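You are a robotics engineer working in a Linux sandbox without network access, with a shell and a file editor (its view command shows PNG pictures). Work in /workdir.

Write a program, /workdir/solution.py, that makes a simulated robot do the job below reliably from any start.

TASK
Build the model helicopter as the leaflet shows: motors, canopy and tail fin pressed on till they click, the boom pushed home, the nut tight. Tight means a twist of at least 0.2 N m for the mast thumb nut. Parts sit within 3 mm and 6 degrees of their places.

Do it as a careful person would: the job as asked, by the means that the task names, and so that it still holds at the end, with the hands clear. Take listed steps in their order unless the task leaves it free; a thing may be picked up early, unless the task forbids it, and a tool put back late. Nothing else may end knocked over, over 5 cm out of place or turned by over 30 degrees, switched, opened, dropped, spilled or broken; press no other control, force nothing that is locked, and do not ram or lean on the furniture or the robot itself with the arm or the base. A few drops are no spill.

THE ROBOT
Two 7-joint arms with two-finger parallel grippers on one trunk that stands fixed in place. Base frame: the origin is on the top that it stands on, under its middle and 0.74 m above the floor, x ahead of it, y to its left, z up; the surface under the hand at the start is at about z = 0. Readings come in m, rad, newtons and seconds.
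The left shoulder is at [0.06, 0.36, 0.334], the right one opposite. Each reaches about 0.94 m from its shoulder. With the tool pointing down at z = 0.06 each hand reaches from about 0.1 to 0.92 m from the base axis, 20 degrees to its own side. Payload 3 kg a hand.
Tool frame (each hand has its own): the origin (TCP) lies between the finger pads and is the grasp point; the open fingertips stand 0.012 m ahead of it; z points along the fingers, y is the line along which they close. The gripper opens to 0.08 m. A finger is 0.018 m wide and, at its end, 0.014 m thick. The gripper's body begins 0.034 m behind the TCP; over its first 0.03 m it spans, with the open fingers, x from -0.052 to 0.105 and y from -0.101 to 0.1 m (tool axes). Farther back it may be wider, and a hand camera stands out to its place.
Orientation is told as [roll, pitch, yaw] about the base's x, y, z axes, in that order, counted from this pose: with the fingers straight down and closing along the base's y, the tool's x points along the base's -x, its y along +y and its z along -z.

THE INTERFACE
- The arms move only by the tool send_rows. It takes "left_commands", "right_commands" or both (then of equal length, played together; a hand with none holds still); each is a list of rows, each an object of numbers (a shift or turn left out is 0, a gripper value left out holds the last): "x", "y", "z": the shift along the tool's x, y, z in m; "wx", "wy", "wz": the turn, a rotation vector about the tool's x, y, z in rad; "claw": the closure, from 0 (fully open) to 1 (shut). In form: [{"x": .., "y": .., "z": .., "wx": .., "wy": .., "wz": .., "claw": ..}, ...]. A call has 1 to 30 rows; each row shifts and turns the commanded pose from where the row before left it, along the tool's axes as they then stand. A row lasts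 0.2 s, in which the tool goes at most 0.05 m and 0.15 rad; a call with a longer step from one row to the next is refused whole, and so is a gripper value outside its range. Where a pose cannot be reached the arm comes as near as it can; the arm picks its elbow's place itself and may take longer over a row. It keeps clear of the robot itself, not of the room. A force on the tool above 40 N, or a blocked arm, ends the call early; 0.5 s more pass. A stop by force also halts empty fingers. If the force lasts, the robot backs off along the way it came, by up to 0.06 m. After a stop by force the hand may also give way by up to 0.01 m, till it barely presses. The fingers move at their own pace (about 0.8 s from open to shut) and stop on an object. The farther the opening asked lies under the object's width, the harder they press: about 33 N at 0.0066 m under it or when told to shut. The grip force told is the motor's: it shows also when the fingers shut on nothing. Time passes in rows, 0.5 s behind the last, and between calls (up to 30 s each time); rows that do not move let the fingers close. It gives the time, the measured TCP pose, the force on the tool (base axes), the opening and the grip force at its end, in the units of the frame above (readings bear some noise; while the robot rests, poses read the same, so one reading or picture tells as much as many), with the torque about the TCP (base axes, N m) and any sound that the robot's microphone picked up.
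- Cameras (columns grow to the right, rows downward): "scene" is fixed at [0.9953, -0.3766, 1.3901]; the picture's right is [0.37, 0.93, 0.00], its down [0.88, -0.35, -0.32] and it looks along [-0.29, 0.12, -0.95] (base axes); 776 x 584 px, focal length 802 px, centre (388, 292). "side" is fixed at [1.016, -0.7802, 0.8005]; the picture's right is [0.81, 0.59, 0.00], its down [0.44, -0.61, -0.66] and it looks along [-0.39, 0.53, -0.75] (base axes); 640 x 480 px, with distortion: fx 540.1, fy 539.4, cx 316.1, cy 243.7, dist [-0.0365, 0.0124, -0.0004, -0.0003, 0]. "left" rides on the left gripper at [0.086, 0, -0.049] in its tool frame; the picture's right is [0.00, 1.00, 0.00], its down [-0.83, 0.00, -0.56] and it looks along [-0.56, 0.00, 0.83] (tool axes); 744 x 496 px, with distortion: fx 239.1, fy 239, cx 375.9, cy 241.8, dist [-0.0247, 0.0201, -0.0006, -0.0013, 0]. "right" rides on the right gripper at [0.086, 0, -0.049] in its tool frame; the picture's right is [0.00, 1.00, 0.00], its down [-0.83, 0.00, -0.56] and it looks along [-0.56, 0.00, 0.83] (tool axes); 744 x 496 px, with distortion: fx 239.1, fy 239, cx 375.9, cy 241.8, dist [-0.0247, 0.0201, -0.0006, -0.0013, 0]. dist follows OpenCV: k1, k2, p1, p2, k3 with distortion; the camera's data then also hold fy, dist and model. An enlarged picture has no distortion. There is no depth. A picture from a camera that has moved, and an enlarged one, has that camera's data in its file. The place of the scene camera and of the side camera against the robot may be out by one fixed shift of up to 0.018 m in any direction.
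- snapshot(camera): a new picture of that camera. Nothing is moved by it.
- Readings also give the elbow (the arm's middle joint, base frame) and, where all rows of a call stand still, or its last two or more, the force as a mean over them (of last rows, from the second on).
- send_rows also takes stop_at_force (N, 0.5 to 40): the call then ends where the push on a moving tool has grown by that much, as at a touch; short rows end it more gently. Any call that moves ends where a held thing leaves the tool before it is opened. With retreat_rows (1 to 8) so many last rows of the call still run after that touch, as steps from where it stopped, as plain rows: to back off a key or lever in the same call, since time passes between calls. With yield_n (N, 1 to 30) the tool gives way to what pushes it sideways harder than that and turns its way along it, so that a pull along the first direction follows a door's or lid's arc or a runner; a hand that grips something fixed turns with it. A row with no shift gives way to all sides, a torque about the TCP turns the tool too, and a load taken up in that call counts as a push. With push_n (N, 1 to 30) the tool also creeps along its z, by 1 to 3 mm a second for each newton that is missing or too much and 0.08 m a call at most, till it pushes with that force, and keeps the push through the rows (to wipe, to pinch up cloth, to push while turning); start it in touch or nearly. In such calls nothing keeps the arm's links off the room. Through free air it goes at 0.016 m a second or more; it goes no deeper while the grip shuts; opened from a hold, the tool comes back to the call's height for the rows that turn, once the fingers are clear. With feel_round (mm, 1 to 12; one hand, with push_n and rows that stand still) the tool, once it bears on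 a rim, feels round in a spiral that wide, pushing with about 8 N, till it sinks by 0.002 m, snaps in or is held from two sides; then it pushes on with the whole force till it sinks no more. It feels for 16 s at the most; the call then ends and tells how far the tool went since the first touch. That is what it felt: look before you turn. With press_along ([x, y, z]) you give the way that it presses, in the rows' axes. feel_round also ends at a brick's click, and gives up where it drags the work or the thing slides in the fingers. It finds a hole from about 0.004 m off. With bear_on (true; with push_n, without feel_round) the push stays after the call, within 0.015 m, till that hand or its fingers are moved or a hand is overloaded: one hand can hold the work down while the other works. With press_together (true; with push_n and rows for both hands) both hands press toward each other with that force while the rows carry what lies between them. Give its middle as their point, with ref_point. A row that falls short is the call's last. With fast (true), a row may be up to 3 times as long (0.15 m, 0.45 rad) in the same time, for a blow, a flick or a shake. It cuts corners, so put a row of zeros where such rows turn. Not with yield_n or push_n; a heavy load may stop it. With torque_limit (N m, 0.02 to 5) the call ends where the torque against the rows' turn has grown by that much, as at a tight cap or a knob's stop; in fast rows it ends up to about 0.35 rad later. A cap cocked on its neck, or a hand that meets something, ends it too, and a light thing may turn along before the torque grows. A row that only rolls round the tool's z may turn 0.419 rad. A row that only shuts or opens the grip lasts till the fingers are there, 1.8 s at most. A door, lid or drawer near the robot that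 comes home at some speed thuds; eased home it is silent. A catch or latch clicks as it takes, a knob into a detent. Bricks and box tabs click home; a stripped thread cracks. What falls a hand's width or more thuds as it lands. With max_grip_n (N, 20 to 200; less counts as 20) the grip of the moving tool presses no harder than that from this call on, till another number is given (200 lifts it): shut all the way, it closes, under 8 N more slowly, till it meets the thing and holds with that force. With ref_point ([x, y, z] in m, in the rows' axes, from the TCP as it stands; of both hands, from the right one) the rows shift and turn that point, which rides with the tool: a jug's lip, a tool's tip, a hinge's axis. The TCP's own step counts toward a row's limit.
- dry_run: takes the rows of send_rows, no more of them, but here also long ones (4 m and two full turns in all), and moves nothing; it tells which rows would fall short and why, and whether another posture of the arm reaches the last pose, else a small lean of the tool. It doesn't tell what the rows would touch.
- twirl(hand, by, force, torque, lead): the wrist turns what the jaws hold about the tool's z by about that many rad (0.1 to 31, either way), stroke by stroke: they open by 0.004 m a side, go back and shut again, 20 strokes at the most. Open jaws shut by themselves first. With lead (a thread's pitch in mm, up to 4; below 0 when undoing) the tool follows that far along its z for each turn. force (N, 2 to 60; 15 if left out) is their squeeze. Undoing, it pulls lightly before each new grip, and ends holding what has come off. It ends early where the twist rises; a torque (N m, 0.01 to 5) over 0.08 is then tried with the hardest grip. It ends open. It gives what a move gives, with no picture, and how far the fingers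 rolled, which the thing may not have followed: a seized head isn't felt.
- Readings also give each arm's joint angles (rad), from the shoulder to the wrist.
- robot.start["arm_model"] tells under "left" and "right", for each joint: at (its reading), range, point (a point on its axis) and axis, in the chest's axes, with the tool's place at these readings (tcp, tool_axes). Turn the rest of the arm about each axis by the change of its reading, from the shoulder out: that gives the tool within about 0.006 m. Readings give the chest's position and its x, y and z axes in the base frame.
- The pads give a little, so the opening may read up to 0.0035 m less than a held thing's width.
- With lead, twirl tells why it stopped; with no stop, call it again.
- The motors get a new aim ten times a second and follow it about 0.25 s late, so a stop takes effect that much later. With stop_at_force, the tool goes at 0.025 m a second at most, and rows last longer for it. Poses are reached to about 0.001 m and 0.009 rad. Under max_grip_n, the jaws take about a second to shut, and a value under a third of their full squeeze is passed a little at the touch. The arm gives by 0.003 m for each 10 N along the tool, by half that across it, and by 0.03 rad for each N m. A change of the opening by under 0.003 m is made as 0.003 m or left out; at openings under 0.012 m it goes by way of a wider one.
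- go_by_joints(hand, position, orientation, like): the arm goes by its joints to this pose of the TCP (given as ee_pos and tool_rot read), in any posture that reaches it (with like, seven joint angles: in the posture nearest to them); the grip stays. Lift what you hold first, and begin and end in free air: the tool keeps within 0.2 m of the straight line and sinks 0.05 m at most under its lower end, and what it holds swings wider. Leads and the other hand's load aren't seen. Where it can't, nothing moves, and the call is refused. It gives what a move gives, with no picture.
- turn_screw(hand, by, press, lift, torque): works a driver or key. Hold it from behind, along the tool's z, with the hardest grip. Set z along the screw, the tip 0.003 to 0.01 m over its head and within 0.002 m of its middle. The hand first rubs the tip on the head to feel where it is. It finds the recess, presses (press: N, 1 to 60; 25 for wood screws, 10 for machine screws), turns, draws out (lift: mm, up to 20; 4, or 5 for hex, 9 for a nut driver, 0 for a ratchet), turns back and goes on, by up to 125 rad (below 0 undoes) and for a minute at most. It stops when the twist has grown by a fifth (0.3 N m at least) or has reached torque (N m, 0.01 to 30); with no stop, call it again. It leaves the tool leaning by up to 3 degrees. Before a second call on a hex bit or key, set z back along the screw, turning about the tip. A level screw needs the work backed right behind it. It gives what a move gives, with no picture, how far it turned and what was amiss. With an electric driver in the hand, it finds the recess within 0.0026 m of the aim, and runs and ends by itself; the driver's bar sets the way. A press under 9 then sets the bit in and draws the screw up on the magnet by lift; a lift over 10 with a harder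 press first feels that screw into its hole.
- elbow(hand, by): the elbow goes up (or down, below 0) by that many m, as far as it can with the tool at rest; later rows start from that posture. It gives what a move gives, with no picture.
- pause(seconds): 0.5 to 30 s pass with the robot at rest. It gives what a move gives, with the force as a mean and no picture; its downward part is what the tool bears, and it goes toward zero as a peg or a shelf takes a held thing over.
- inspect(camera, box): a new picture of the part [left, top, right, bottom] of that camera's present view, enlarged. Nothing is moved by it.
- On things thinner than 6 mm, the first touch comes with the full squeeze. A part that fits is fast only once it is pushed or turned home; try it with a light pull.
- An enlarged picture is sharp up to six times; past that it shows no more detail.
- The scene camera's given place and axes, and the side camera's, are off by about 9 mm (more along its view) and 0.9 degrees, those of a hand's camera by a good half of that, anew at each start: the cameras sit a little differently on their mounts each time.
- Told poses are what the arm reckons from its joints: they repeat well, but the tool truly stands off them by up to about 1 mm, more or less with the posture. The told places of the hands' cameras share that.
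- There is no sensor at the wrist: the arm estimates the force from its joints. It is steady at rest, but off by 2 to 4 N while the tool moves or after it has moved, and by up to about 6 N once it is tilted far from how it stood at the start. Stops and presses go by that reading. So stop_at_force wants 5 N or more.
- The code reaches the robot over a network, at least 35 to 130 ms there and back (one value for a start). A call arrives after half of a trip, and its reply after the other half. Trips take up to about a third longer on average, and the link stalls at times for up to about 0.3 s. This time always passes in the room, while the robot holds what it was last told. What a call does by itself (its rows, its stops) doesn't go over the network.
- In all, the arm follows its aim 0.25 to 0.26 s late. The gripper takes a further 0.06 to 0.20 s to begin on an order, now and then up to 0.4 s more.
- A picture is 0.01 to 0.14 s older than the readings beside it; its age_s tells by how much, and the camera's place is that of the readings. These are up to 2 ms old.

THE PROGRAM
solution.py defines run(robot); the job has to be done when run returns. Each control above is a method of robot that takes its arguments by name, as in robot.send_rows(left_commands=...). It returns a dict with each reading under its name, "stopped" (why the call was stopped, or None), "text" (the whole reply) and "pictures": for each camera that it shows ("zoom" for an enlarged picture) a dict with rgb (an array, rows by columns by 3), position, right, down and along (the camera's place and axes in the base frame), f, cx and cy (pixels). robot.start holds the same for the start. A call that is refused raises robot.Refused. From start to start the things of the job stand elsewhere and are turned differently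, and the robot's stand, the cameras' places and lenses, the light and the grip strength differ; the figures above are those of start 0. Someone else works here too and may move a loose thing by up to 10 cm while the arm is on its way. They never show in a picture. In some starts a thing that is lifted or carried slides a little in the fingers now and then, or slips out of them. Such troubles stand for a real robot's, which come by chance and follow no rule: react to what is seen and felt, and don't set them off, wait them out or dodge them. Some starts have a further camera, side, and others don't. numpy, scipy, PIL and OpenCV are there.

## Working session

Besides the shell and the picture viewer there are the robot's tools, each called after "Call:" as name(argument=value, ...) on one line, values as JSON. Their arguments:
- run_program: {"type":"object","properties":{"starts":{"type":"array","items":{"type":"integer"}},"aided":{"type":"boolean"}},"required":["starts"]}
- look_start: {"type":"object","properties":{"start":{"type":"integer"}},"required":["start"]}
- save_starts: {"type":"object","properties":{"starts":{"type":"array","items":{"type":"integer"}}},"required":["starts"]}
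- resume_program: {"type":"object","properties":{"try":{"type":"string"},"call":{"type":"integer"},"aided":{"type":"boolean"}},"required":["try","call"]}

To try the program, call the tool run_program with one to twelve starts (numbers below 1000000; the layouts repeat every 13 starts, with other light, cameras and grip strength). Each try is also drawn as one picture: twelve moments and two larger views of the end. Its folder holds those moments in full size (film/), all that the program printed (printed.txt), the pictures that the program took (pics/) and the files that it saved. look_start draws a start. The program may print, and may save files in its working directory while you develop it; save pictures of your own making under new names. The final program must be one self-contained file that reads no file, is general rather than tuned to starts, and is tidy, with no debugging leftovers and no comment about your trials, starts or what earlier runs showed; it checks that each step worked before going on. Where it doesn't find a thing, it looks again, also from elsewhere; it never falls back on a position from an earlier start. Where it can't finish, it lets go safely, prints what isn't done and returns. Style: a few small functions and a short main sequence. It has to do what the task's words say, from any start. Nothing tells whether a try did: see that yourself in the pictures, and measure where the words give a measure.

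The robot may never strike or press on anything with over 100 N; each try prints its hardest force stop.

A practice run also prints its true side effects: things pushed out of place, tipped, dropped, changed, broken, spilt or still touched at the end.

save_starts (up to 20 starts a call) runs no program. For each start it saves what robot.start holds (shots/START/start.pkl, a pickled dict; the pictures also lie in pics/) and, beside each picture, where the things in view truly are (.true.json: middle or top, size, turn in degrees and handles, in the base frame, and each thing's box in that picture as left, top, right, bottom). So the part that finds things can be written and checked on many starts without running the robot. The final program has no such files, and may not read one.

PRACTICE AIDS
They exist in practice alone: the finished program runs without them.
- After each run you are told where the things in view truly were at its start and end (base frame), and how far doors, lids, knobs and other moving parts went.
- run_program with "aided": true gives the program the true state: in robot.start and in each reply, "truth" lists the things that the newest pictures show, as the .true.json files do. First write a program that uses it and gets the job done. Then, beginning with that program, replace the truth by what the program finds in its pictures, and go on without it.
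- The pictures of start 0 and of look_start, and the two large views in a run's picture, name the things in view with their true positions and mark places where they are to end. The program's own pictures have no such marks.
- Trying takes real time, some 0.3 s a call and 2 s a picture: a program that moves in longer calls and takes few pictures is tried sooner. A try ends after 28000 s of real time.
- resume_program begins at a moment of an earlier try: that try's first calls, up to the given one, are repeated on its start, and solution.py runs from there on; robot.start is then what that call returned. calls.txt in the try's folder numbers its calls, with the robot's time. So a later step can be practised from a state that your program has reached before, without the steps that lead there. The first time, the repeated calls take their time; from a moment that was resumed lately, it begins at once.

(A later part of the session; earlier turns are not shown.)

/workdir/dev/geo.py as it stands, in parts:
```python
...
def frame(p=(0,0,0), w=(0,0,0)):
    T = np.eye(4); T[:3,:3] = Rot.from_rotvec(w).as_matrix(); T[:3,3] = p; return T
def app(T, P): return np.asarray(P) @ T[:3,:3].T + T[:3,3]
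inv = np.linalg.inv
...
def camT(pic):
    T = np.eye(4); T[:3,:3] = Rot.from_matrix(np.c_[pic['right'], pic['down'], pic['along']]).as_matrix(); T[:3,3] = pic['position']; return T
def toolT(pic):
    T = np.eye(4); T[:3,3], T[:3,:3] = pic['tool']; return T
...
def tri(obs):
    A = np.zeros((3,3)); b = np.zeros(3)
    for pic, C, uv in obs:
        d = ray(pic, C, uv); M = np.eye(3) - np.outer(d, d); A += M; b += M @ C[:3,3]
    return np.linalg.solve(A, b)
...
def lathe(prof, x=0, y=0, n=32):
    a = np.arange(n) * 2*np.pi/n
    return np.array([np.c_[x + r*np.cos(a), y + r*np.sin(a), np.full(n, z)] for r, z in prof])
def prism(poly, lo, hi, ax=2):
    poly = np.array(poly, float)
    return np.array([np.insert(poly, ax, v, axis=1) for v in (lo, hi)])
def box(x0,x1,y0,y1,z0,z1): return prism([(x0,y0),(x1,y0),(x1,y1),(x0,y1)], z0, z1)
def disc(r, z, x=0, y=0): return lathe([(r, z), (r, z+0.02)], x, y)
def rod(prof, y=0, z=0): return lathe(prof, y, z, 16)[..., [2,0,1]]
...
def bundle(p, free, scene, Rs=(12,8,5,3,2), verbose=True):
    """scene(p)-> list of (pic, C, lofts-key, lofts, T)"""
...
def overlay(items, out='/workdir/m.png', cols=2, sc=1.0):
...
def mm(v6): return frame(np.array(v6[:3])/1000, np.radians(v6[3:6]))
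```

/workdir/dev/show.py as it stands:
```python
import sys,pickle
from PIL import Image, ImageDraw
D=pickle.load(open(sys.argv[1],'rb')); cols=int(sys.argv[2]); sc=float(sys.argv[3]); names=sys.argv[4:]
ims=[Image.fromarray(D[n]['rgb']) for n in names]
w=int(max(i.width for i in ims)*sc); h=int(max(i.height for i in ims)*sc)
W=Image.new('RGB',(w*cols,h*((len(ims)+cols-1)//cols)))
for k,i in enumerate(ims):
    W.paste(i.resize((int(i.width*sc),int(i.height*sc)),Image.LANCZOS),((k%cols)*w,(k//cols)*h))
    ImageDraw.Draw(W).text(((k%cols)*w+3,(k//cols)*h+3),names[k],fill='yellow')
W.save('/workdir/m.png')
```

View /workdir/m.png

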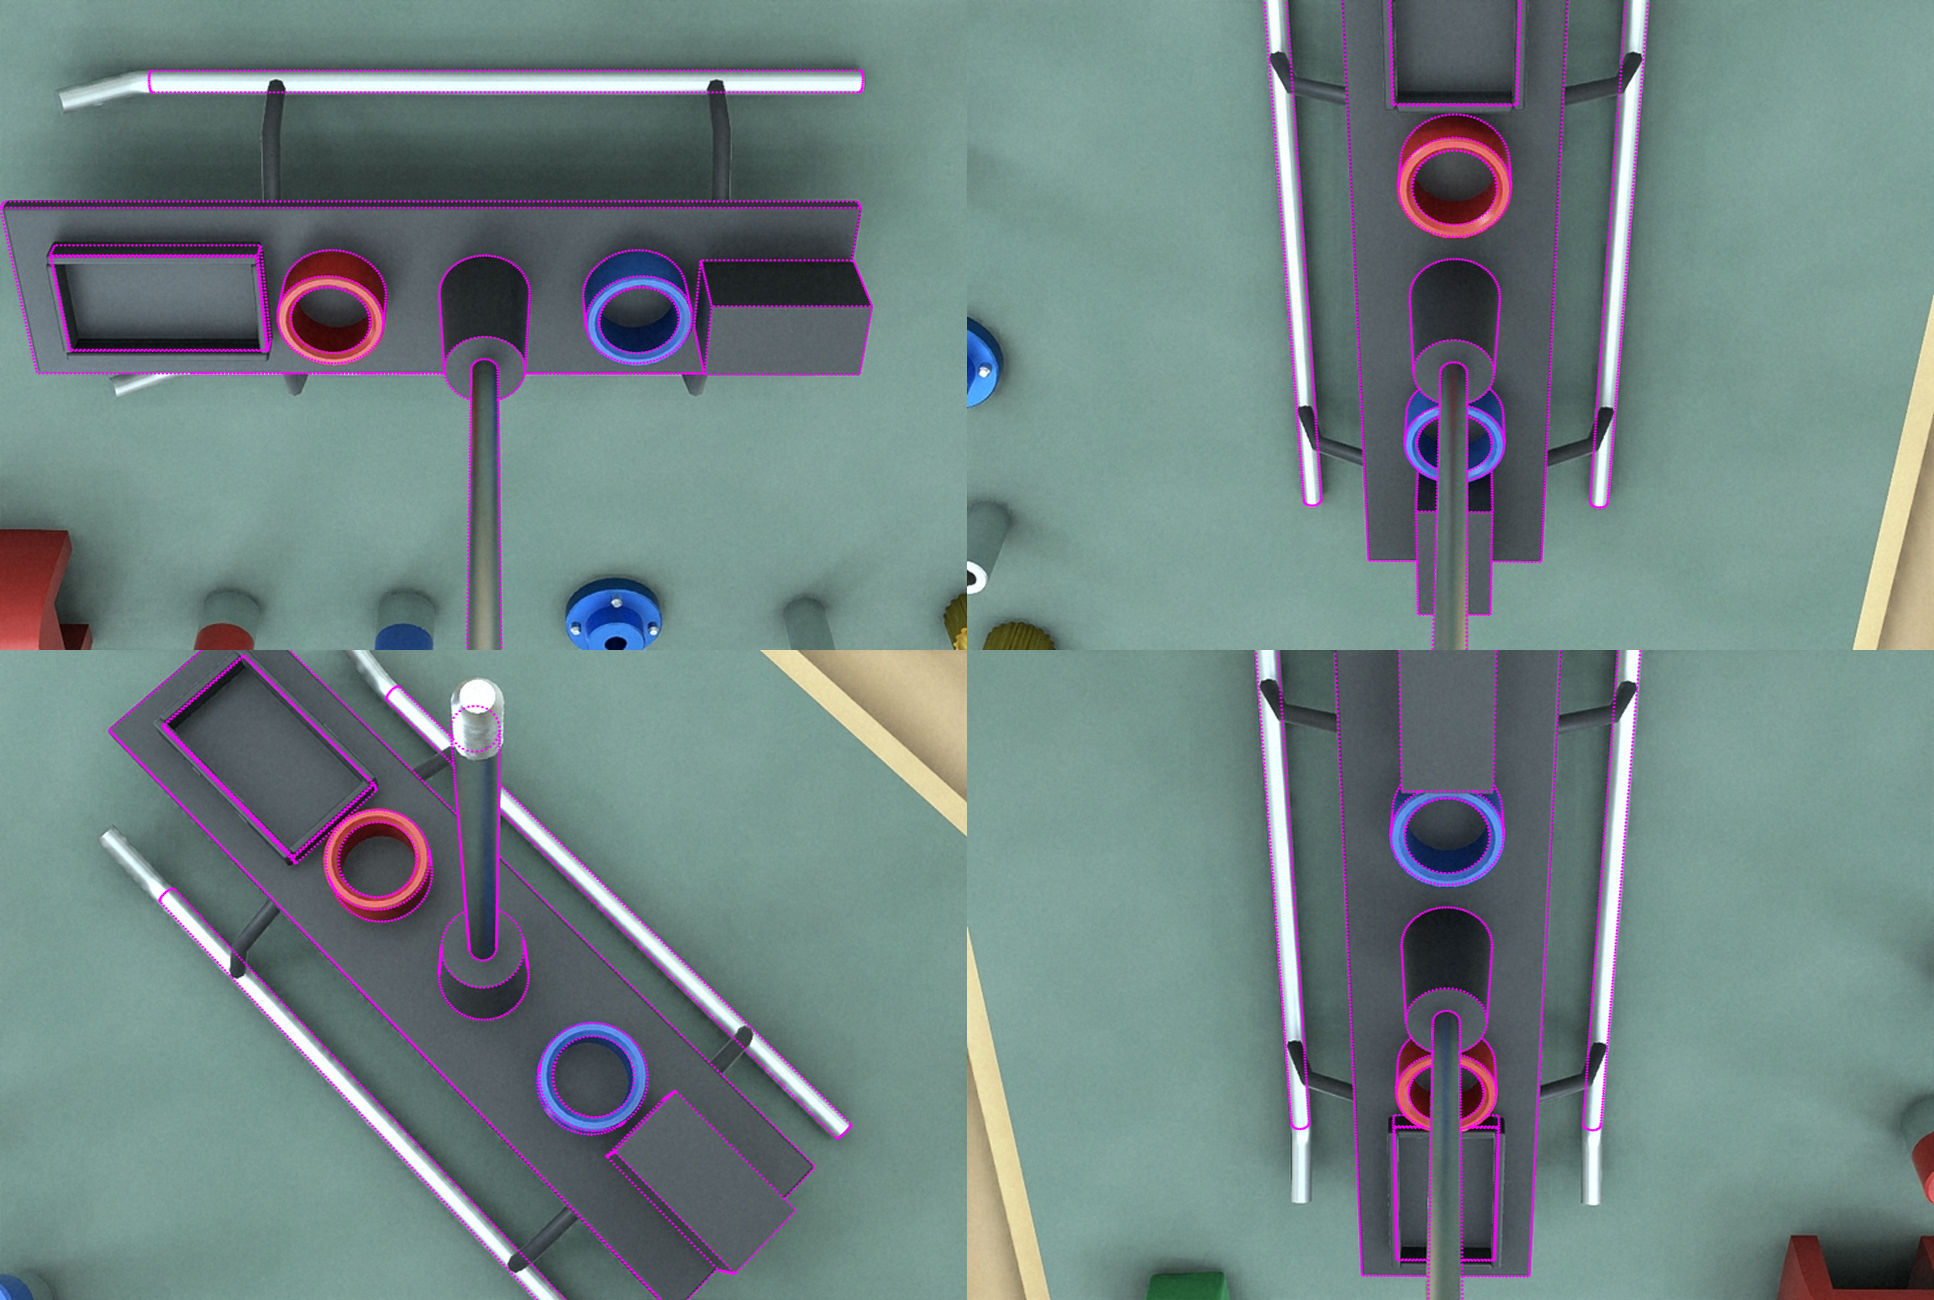

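```bash
cd /workdir/dev; cat > c4.py <<'EOF'
from c3 import *
p = pickle.load(open('p_ch.pkl','rb'))
p.update(t0=-101.5,t1=-50.5,tw=15.3,wall=2.5,tz=37.,ru=36., rc=10.2, dt=3.)
for i in range(11): p['v%d'%i]=np.zeros(6)
def chassis(p):
    g = type('o',(),p)
    L = [box(g.d0,g.d1,-g.dw,g.dw,g.dz-g.dt,g.dz), box(g.b0,g.b1,-g.bw,g.bw,g.dz,g.bz), box(g.t0,g.t1,-g.tw,g.tw,g.dz,g.tz), box(g.t0+g.wall,g.t1-g.wall,-g.tw+g.wall,g.tw-g.wall,g.tz,g.tz+.02),
         lathe([(g.cr0,g.dz),(g.cr,g.cz)]), lathe([(g.mr,g.cz),(g.mr,170)])]
    for s in (-1,1):
        L += [lathe([(g.ro,g.dz),(g.ro,g.rz)], s*g.ru), disc(g.rc,g.rz,s*g.ru), rod([(g.sr,-80),(g.sr,g.s1)], s*g.sk, g.sr)]
    return L
def scene(p):
    L = chassis(p); T = mm(p['pose'])
    return [(k, camT(k)@mm(p['cam']), 'c', L, T@mm(p['v%d'%i])) for i,k in enumerate(K)]
if __name__=='__main__':
    dims=[k for k in p if k not in ('cam','pose','ru','ri') and k[0]!='v']
    bundle(p, ['v%d'%i for i in range(11)]+dims, scene, (5,4,3,2,2,2))
    # hand-eye from relative poses
    X=[inv(mm(p['pose'])@mm(p['v%d'%i]))@camT(k)@mm(p['cam']) for i,k in enumerate(K)]
    def f(x, w=3):
        o=[]
        for k,Xi in zip(K,X):
            E=inv(mm(x[6:12]))@camT(k)@mm(x[:6])@inv(Xi)
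            o+=[app(E,[0,0,.1])*1000-[0,0,100], np.degrees(Rot.from_matrix(E[:3,:3]).as_rotvec())*w]
        return np.concatenate(o)
    s=least_squares(f,np.r_[p['cam'],p['pose']]); print(s.x); print(f(s.x,1).reshape(-1,6))
    pickle.dump((p,X), open('p_ch2.pkl','wb'))
EOF
time python3 c4.py
```

```text
n 27958 median 0.304 {'v0': [0.22, -0.11, -0.44, 0.36, -0.06, -0.01], 'v1': [-0.04, 0.04, -0.09, 0.16, 0.25, -0.09], 'v2': [-0.41, 0.03, 0.47, -0.0, 0.36, 0.04], 'v3': [0.24, 0.01, -0.52, -0.1, 0.02, 0.0], 'v4': [-0.09, 0.03, -0.55, 0.09, -0.08, 0.04], 'v5': [-0.36, -0.02, -0.21, -0.0, 0.06, 0.06], 'v6': [-0.41, -0.08, -0.34, 0.02, 0.26, 0.1], 'v7': [-0.08, -0.22, -0.14, 0.06, 0.04, 0.05], 'v8': [0.17, -0.21, -0.67, 0.02, -0.2, 0.04], 'v9': [0.1, -0.01, 0.36, -0.09, -0.3, 0.01], 'v10': [0.45, -0.0, 0.16, -0.01, -0.24, 0.04], 'rz': 43.61, 'ro': 12.35, 'dz': 31.63, 'd0': -111.7, 'd1': 86.75, 'dw': 23.76, 't0': -101.48, 't1': -50.8, 'tw': 14.64, 'tz': 38.08, 'b0': 50.98, 'b1': 87.07, 'bw': 9.52, 'bz': 51.06, 'cz': 61.96, 'cr': 8.98, 'cr0': 10.92, 'mr': 2.99, 'sk': 41.95, 'sr': 2.62, 's1': 90.16, 'wall': 1.58, 'rc': 10.55, 'dt': 3.27}
[   1.16    1.26   -0.29   -0.01   -0.27    0.09  559.13 -200.08    9.15    0.17    0.28   89.98]
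[[ 0.18 -0.23 -0.24  0.17 -0.03 -0.03]
 [ 0.08  0.18  0.05  0.02  0.15 -0.11]
 [-0.18  0.15  0.67 -0.03  0.2   0.03]
 [ 0.09 -0.04 -0.35  0.02 -0.08 -0.01]
 [-0.11 -0.18 -0.36  0.26 -0.03  0.01]
 [-0.25 -0.02 -0.02  0.04 -0.1   0.03]
 [ 0.11 -0.2  -0.2  -0.06  0.1   0.06]
 [-0.05 -0.12  0.05 -0.13  0.01  0.02]
 [ 0.07  0.08 -0.48 -0.12 -0.06  0.02]
 [ 0.04  0.2   0.56 -0.09 -0.11 -0.01]
 [ 0.02  0.18  0.32 -0.08 -0.05 -0.  ]]
real	0m6.507s
user	0m7.717s
sys	0m0.172s
```

```bash
cd /workdir/dev; cat > c5.py <<'EOF'
from geo import *
np.set_printoptions(suppress=True, precision=2, linewidth=150)
D = pickle.load(open('/workdir/runs/004_start3/D.pkl','rb'))
def mount(h):
    Ms=np.array([inv(toolT(p)) @ camT(p) for p in D.values() if p['hand']==h])
    M=np.eye(4); M[:3,:3]=Rot.from_matrix(Ms[:,:3,:3]).mean().as_matrix(); M[:3,3]=np.median(Ms[:,:3,3],0); return M
a=math.asin(0.5625); M0=np.eye(4); M0[:3,:3]=np.c_[[0,1,0],[-math.cos(a),0,-math.sin(a)],[-math.sin(a),0,math.cos(a)]]; M0[:3,3]=[.086,0,-.049]
CR=M0@mm([1.16,1.26,-0.29,-0.01,-0.27,0.09])
if __name__=='__main__':
    print(mount('right')*1000)
    c80=dict(A=(302,139),B=(380,139),C=(358,35),D=(437,36),E=(330,35),F=(263,141),G=(248,141),H=(310,142),I=(355,214),J=(417,210),K=(38,297),L=(130,301),M=(165,301),N=(117,307))
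    c10=dict(A=(191,139),B=(272,139),C=(207,35),D=(277,37),E=(175,35),F=(150,141),G=(138,143),H=(200,142),I=(214,213),J=(274,212),K=(40,300),L=(88,302),M=(126,302),N=(78,305))
    for k in c80:
        print(k, tri([(D['f_right_80_-1'], frame([0,.04,0])@CR, np.array(c80[k])/.85),(D['f_right_10_0'], frame([0,.005,0])@CR, np.array(c10[k])/.85)])*1000)
    im=D['f_right_80_-1']['rgb']; cv2.imwrite('/workdir/m.png', cv2.resize(im[:, :600],None,fx=2,fy=2,interpolation=cv2.INTER_CUBIC)[...,::-1])
EOF
python3 c5.py
```

```text
[[   0.54 -826.72 -562.61   86.12]
 [1000.      0.47    0.27    0.03]
 [   0.04 -562.61  826.72  -48.97]
 [   0.      0.      0.   1000.  ]]
A [ 9.13 -9.34 -5.68]
B [ 9.97  0.47 -6.16]
C [ 9.01 -9.54  9.48]
D [ 6.12 -0.   11.48]
E [  7.75 -14.34  10.47]
F [  8.37 -14.42  -5.49]
G [  9.15 -15.61  -6.07]
H [ 9.1  -8.2  -6.03]
I [-7.82 -8.05 -6.2 ]
J [-8.04 -0.03 -5.77]
K [ 19.1  -18.05 -25.88]
L [ 10.68 -16.4  -23.05]
M [ 11.3  -12.54 -23.27]
N [ 10.75 -17.26 -23.45]
```

View /workdir/m.png

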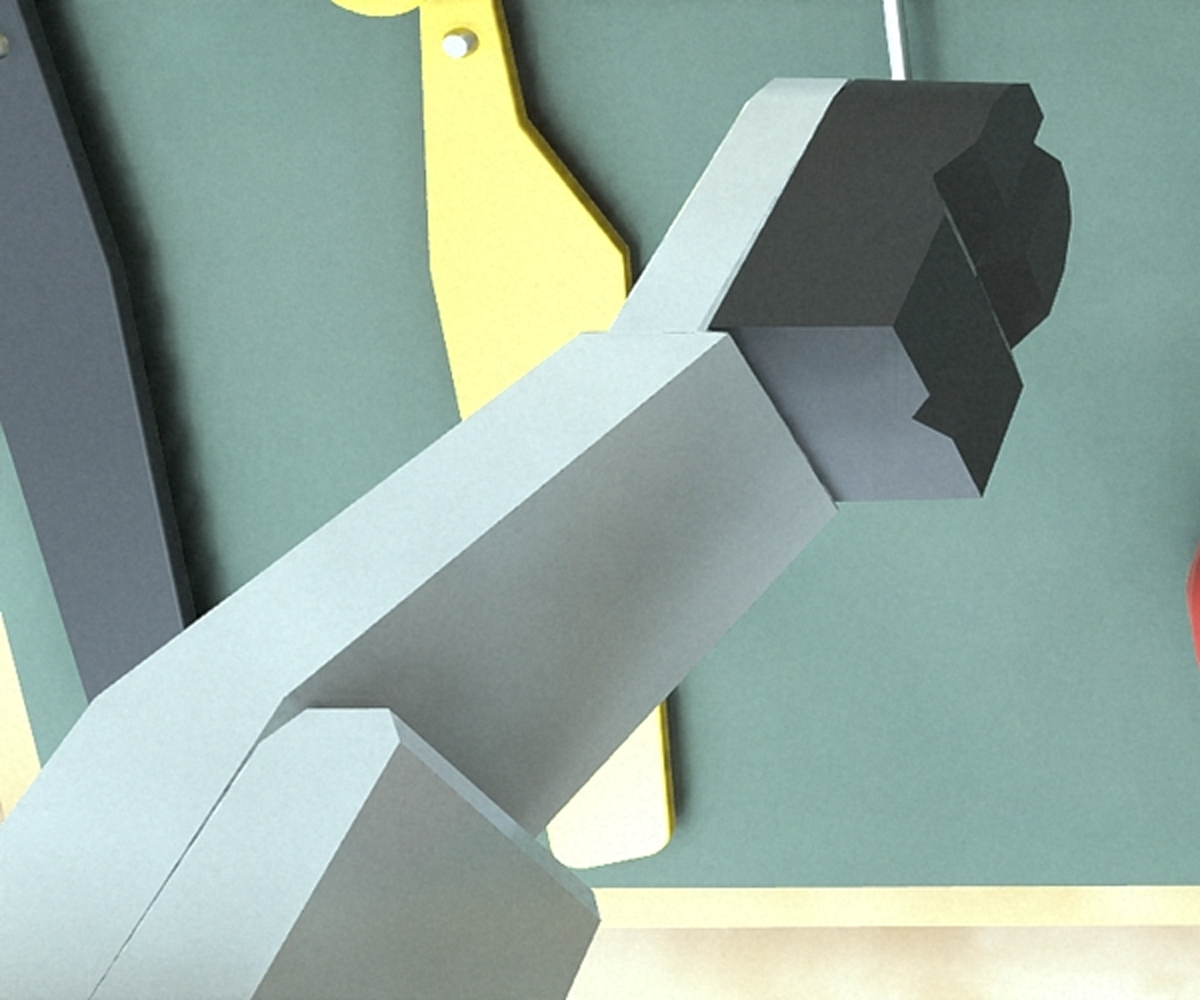

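```bash
cd /workdir/dev; cat > c6.py <<'EOF'
from c5 import *
def rect(x,y0,y1,z): return [(-x,y0,z),(x,y0,z),(x,y1,z),(-x,y1,z)]
def finger(p, w):
    g = type('o',(),p)
    tip=[(-g.px,g.z0),(g.px,g.z0),(g.px,g.zc),(g.xc,g.zt),(-g.xc,g.zt),(-g.px,g.zc)]
    L=[prism(tip,0,g.py,1), prism(tip,g.py,g.wy,1), np.array([rect(g.px,g.a0,g.a1,g.z0),rect(g.bx,g.b0,g.b1,g.z1)]), np.array([rect(g.bx,g.b0,g.b1,g.z1),rect(g.bx,g.b0,g.b2,-33)]),
       prism([(g.c0,-33),(g.c0,g.z2-1),(g.c0+1,g.z2),(g.b0-1,g.z2),(g.b0,g.z2-1),(g.b0,-33)],-g.bx,g.bx,0)]
    return [(l+[0,w/2,0])*[1,s,1] for l in L for s in (1,-1)]
p=dict(px=8.75,z0=-6.2,zc=9.,xc=7.3,zt=11.,py=9.4,wy=14.2,a0=8.2,a1=15.8,bx=10.5,b0=18.,b1=25.7,b2=26.,z1=-23.,c0=11.7,z2=-23.,right=np.array([1.16,1.26,-0.29,-0.01,-0.27,0.09]),left=np.array([0,5.,0,0,0,0]))
def mk(hands):
    def scene(p):
        return [(k, M0@mm(p[k['hand']]), n.split('_')[2], finger(p,k['opening']*1000), np.eye(4)) for n,k in D.items() if n[:2]=='f_' and k['hand'] in hands]
    return scene
if __name__=='__main__':
    dims=[k for k in p if k not in ('left','right')]
    bundle(p,dims,mk(['right']),(10,6,4,3,2,2))
    bundle(p,[d for d in dims if d!='z0']+['right'],mk(['right']),(4,3,2,2,2))
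    bundle(p,['left'],mk(['left']),(60,40,30,20,10,6,4,3,2,2))
    S=mk(['left','right'])(p); overlay([S[i] for i in (0,4,5,8)],sc=1.2)
    pickle.dump(p,open('p_f.pkl','wb'))
EOF
python3 c6.py
```

```text
n 1929 median 0.508 {'px': 8.96, 'z0': -5.71, 'zc': 9.48, 'xc': 6.18, 'zt': 11.66, 'py': 9.55, 'wy': 14.44, 'a0': 8.23, 'a1': 15.57, 'bx': 10.51, 'b0': 17.58, 'b1': 25.38, 'b2': 25.4, 'z1': -22.8, 'c0': 11.69, 'z2': -23.2}
n 1933 median 0.37 {'px': 8.7, 'zc': 9.7, 'xc': 5.95, 'zt': 11.86, 'py': 9.53, 'wy': 14.44, 'a0': 8.19, 'a1': 15.74, 'bx': 10.41, 'b0': 17.54, 'b1': 25.34, 'b2': 25.32, 'z1': -22.68, 'c0': 11.64, 'z2': -23.05, 'right': [0.99, 1.38, 0.02, -0.01, -0.23, -0.05]}
n 1632 median 0.363 {'left': [-3.27, 4.57, -6.13, -0.15, -0.13, -0.31]}
```

View /workdir/m.png

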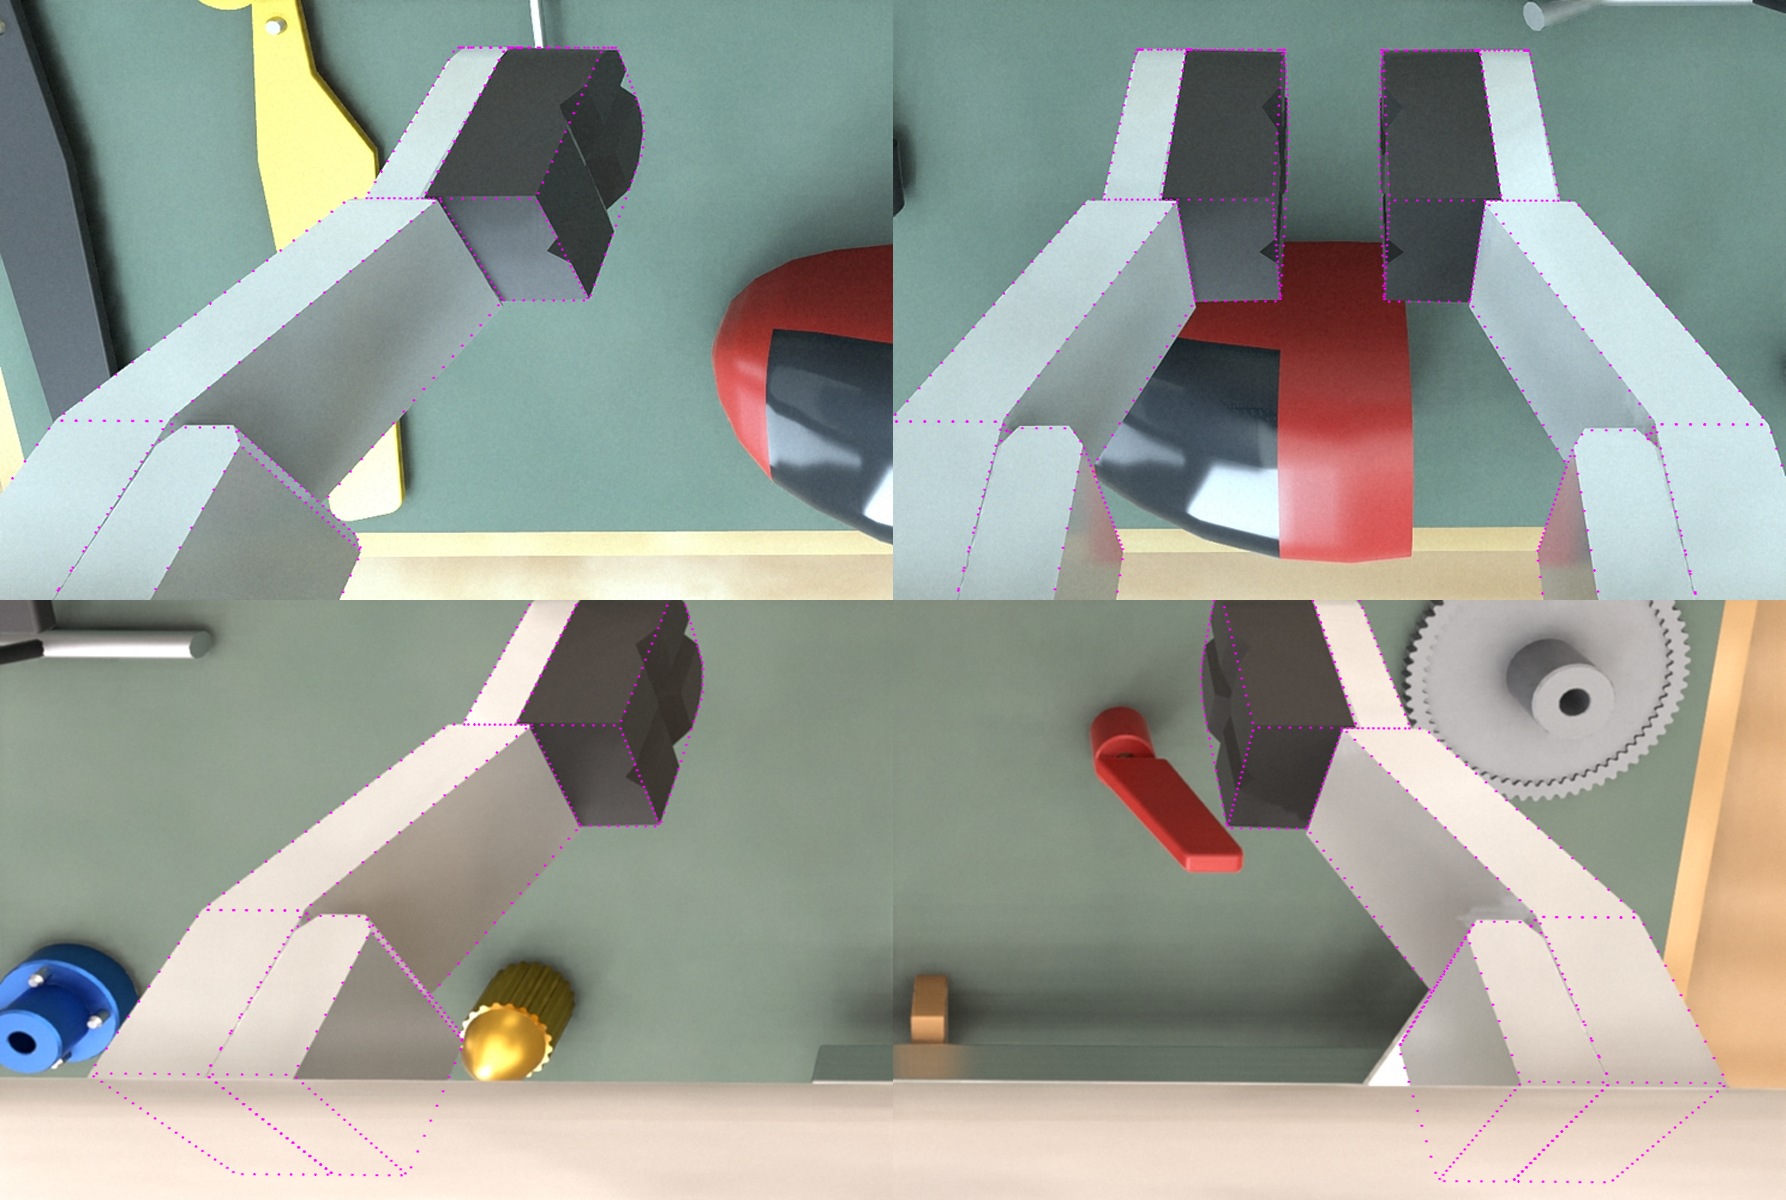

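```bash
cd /workdir/dev
cat > c7.py <<'EOF'
from c5 import *
import sys
CAL=dict(right=mm([0.99,1.38,0.02,-0.01,-0.23,-0.05]), left=mm([-3.27,4.57,-6.13,-0.15,-0.13,-0.31]))
def C(n): return camT(D[n])@CAL[D[n]['hand']]
def motor(g): return [lathe([(g.r,0),(g.r,g.m)]), lathe([(g.r,g.m),(g.r,g.h-g.c),(g.r-g.c,g.h)]), lathe([(g.pr,g.p0),(g.pr,g.p1)])]
def hub(g): return [lathe([(g.r,0),(g.r,g.h-g.c),(g.r-g.c,g.h)]), disc(g.b,g.h)]
def wheel(g): return hub(g)+[lathe([(g.R,0),(g.R,g.H)])]
def bar(g): return hub(g)+[rod([(g.rr,-g.w0),(g.rr,g.w0)],0,g.z)]+[rod([(g.wr,s*g.w0),(g.wr,s*(g.w1-2)),(g.wr-2,s*g.w1)],0,g.z) for s in (1,-1)]
def nut(g): return [lathe([(g.r,0),(g.r,g.h)]), lathe([(g.d*math.cos(a), g.h+g.e*math.sin(a)) for a in np.radians([0,20,40,60,80])])]
def batt(g): return [np.array([box(-g.l+c,g.l-c,-g.w+c,g.w-c,z,z)[0] for c,z in ((0,0),(0,g.h-g.c),(g.c,g.h))])]
def boom(g): return [box(0,g.l,-g.w,g.w,0,g.h), lathe([(g.pr,g.h),(g.pr,g.ph-1),(g.pr-1,g.ph)],g.px)]+[prism([(g.s0,0),(g.s1,0),(g.s3,s*g.sw),(g.s2,s*g.sw)],g.h,g.h+g.st) for s in (1,-1)]
def fin(g): return [lathe([(g.r,0),(g.r,g.h)]), prism([(g.a,g.h),(g.b,g.h),(g.d,g.H),(g.c,g.H)],-g.t,g.t,1)]
J=dict(
 red=(motor,[700,-280,9,90],dict(r=9.,m=12.,h=26.,c=1.,pr=5.,p0=28.,p1=35.),['red_a','red_b','blue_a','f_right_80_1']),
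 blue=(motor,[700,-225,9,90],dict(r=9.,m=12.,h=26.,c=1.,pr=5.,p0=41.,p1=48.),['blue_a','blue_b','f_right_80_1']),
 swash=(wheel,[700,-160,9,90],dict(r=9.,h=14.,c=.5,b=3.4,R=15.,H=6.),['swash_a','swash_b','sleeve_a']),
 sleeve=(hub,[700,-100,9,90],dict(r=6.5,h=26.,c=.5,b=3.4),['sleeve_a','sleeve_b']),
 nut=(nut,[700,-45,9,90],dict(r=10.7,h=13.,d=9.7,e=7.),['nut_a','nut_b']),
 white=(wheel,[505,202,9,90],dict(r=9.,h=14.,c=.5,b=3.4,R=30.,H=4.),['white_a','white_b','white_c']),
 yellow=(hub,[590,-498,9,0],dict(r=9.,h=16.,c=.5,b=3.4),['yellow_a_0','yellow_b_0','bar_a_0']),
 bar=(bar,[570,-442,9,0],dict(r=8.,h=14.,c=.5,b=3.4,rr=1.3,z=4.,wr=4.,w0=65.,w1=84.),['bar_a','bar_b','bar_a_0','bar_b_0']),
 battery=(batt,[480,-365,9,94],dict(l=22.,w=12.,h=20.,c=1.),['battery_a','battery_b']),
 boom=(boom,[705,30,21,90],dict(l=190.,w=4.5,h=10.,pr=2.5,ph=18.,px=181.,s0=128.,s1=146.,s2=145.,s3=155.,sw=32.,st=1.5),['boom_a','boom_b','boom_c','boom_a_0','boom_a_1','boom_b_0','boom_b_1','boom_c_0','boom_c_1']),
 fin=(fin,[625,105,9,90],dict(r=7.,h=10.,a=-7.,b=9.,c=8.,d=19.,H=42.,t=2.),['fin_a','fin_b','fin_c','f_left_40_1']),
)
if __name__=='__main__':
  out=[]
  for name in sys.argv[1:]:
    f,pose,p,views=J[name]; dims=list(p); p['pose']=np.array(pose,float)
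    for v in views: p[v]=np.zeros(3)
    def scene(p):
        L=f(type('o',(),p)); return [(D[v],C(v),'k',L,mm([*(p['pose'][:3]+p[v]),0,0,p['pose'][3]])) for v in views]
    print(name)
    bundle(p,['pose'],scene,(20,14,10),False)
    bundle(p,['pose']+dims,scene,(10,8,6),False)
    bundle(p,views+dims,scene,(6,4,3,3,2)); print(p['pose'])
    S=scene(p); out+=S[:1] if name not in('boom','fin') else S[:4]
  overlay(out,cols=4,sc=.66)
EOF
python3 c7.py red blue swash sleeve nut white yellow bar battery boom fin
```

```text
red
n 989 median 0.261 {'red_a': [0.14, -0.08, 0.04], 'red_b': [-0.12, -0.01, 0.27], 'blue_a': [0.17, -0.15, 0.32], 'f_right_80_1': [-0.05, 0.26, -0.29], 'r': 8.98, 'm': 12.84, 'h': 26.79, 'c': 0.81, 'pr': 4.16, 'p0': 28.75, 'p1': 35.76}
[ 699.44 -279.41    9.79   92.67]
blue
n 765 median 0.207 {'blue_a': [0.16, -0.16, -0.07], 'blue_b': [-0.03, -0.0, 0.09], 'f_right_80_1': [-0.46, 0.23, -0.17], 'r': 8.98, 'm': 12.88, 'h': 26.85, 'c': 0.81, 'pr': 4.21, 'p0': 42.57, 'p1': 47.2}
[ 699.39 -224.55    9.95   89.22]
swash
n 868 median 0.344 {'swash_a': [0.11, 0.69, 0.67], 'swash_b': [-0.24, 0.06, -2.44], 'sleeve_a': [0.06, 1.03, 0.7], 'r': 8.93, 'h': 12.85, 'c': 0.01, 'b': 3.37, 'R': 14.92, 'H': 4.93}
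[ 699.61 -159.65    9.18   90.24]
sleeve
n 393 median 0.387 {'sleeve_a': [0.06, 1.85, 1.6], 'sleeve_b': [-0.11, 0.02, -2.65], 'r': 6.42, 'h': 24.47, 'c': -0.0, 'b': 3.15}
[699.55 -99.68   9.16  90.02]
nut
n 325 median 0.316 {'nut_a': [0.17, -0.69, -0.09], 'nut_b': [-0.01, -0.01, 0.7], 'r': 10.99, 'h': 12.15, 'd': 9.8, 'e': 7.18}
[699.27 -44.95   8.57  90.39]
white
n 976 median 0.32 {'white_a': [-0.27, 0.19, -0.2], 'white_b': [-0.18, -0.06, -0.02], 'white_c': [0.09, 0.07, -0.55], 'r': 8.98, 'h': 11.53, 'c': 0.49, 'b': 3.32, 'R': 31.13, 'H': 1.2}
[505.36 202.3   11.02  72.85]
yellow
n 608 median 0.212 {'yellow_a_0': [0.13, 0.1, 0.36], 'yellow_b_0': [-0.44, 0.02, -0.54], 'bar_a_0': [0.04, 0.45, 0.19], 'r': 9.05, 'h': 14.98, 'c': 0.0, 'b': 3.2}
[ 589.67 -498.13    9.79    3.42]
bar
n 1992 median 0.326 {'bar_a': [-0.08, -1.4, -1.05], 'bar_b': [-0.2, 0.09, -0.88], 'bar_a_0': [0.1, -1.64, -1.2], 'bar_b_0': [-0.15, 0.1, -1.63], 'r': 8.06, 'h': 13.11, 'c': 0.0, 'b': 3.15, 'rr': 0.62, 'z': 3.72, 'wr': 3.9, 'w0': 66.58, 'w1': 84.9}
[ 569.66 -442.02    9.64    0.1 ]
battery
n 586 median 0.188 {'battery_a': [0.19, -0.18, -0.5], 'battery_b': [-0.02, 0.01, 0.64], 'l': 21.67, 'w': 11.88, 'h': 18.06, 'c': 0.0}
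[ 479.53 -365.36   10.76   93.97]
boom
n 4071 median 0.353 {'boom_a': [-0.59, 0.15, 0.47], 'boom_b': [-0.09, 0.48, -0.75], 'boom_c': [0.08, 0.75, 0.64], 'boom_a_0': [-0.57, 0.05, 0.46], 'boom_a_1': [-1.25, 0.51, 1.02], 'boom_b_0': [0.01, 0.41, -0.17], 'boom_b_1': [0.03, -1.78, -4.19], 'boom_c_0': [0.02, 0.45, 0.35], 'boom_c_1': [0.2, -7.04, -3.04], 'l': 189.13, 'w': 4.91, 'h': 9.09, 'pr': 2.46, 'ph': 17.5, 'px': 179.61, 's0': 126.63, 's1': 144.63, 's2': 142.59, 's3': 152.61, 'sw': 31.99, 'st': 2.08}
[705.54  30.47  21.03  90.1 ]
fin
n 934 median 0.295 {'fin_a': [0.41, 0.03, -0.45], 'fin_b': [-0.27, 0.07, 2.73], 'fin_c': [0.19, 0.82, 0.7], 'f_left_40_1': [1.41, 0.08, -2.18], 'r': 6.95, 'h': 10.96, 'a': -7.06, 'b': 8.51, 'c': 8.1, 'd': 19.79, 'H': 41.47, 't': 1.81}
[625.36 105.41   9.12  89.79]
```

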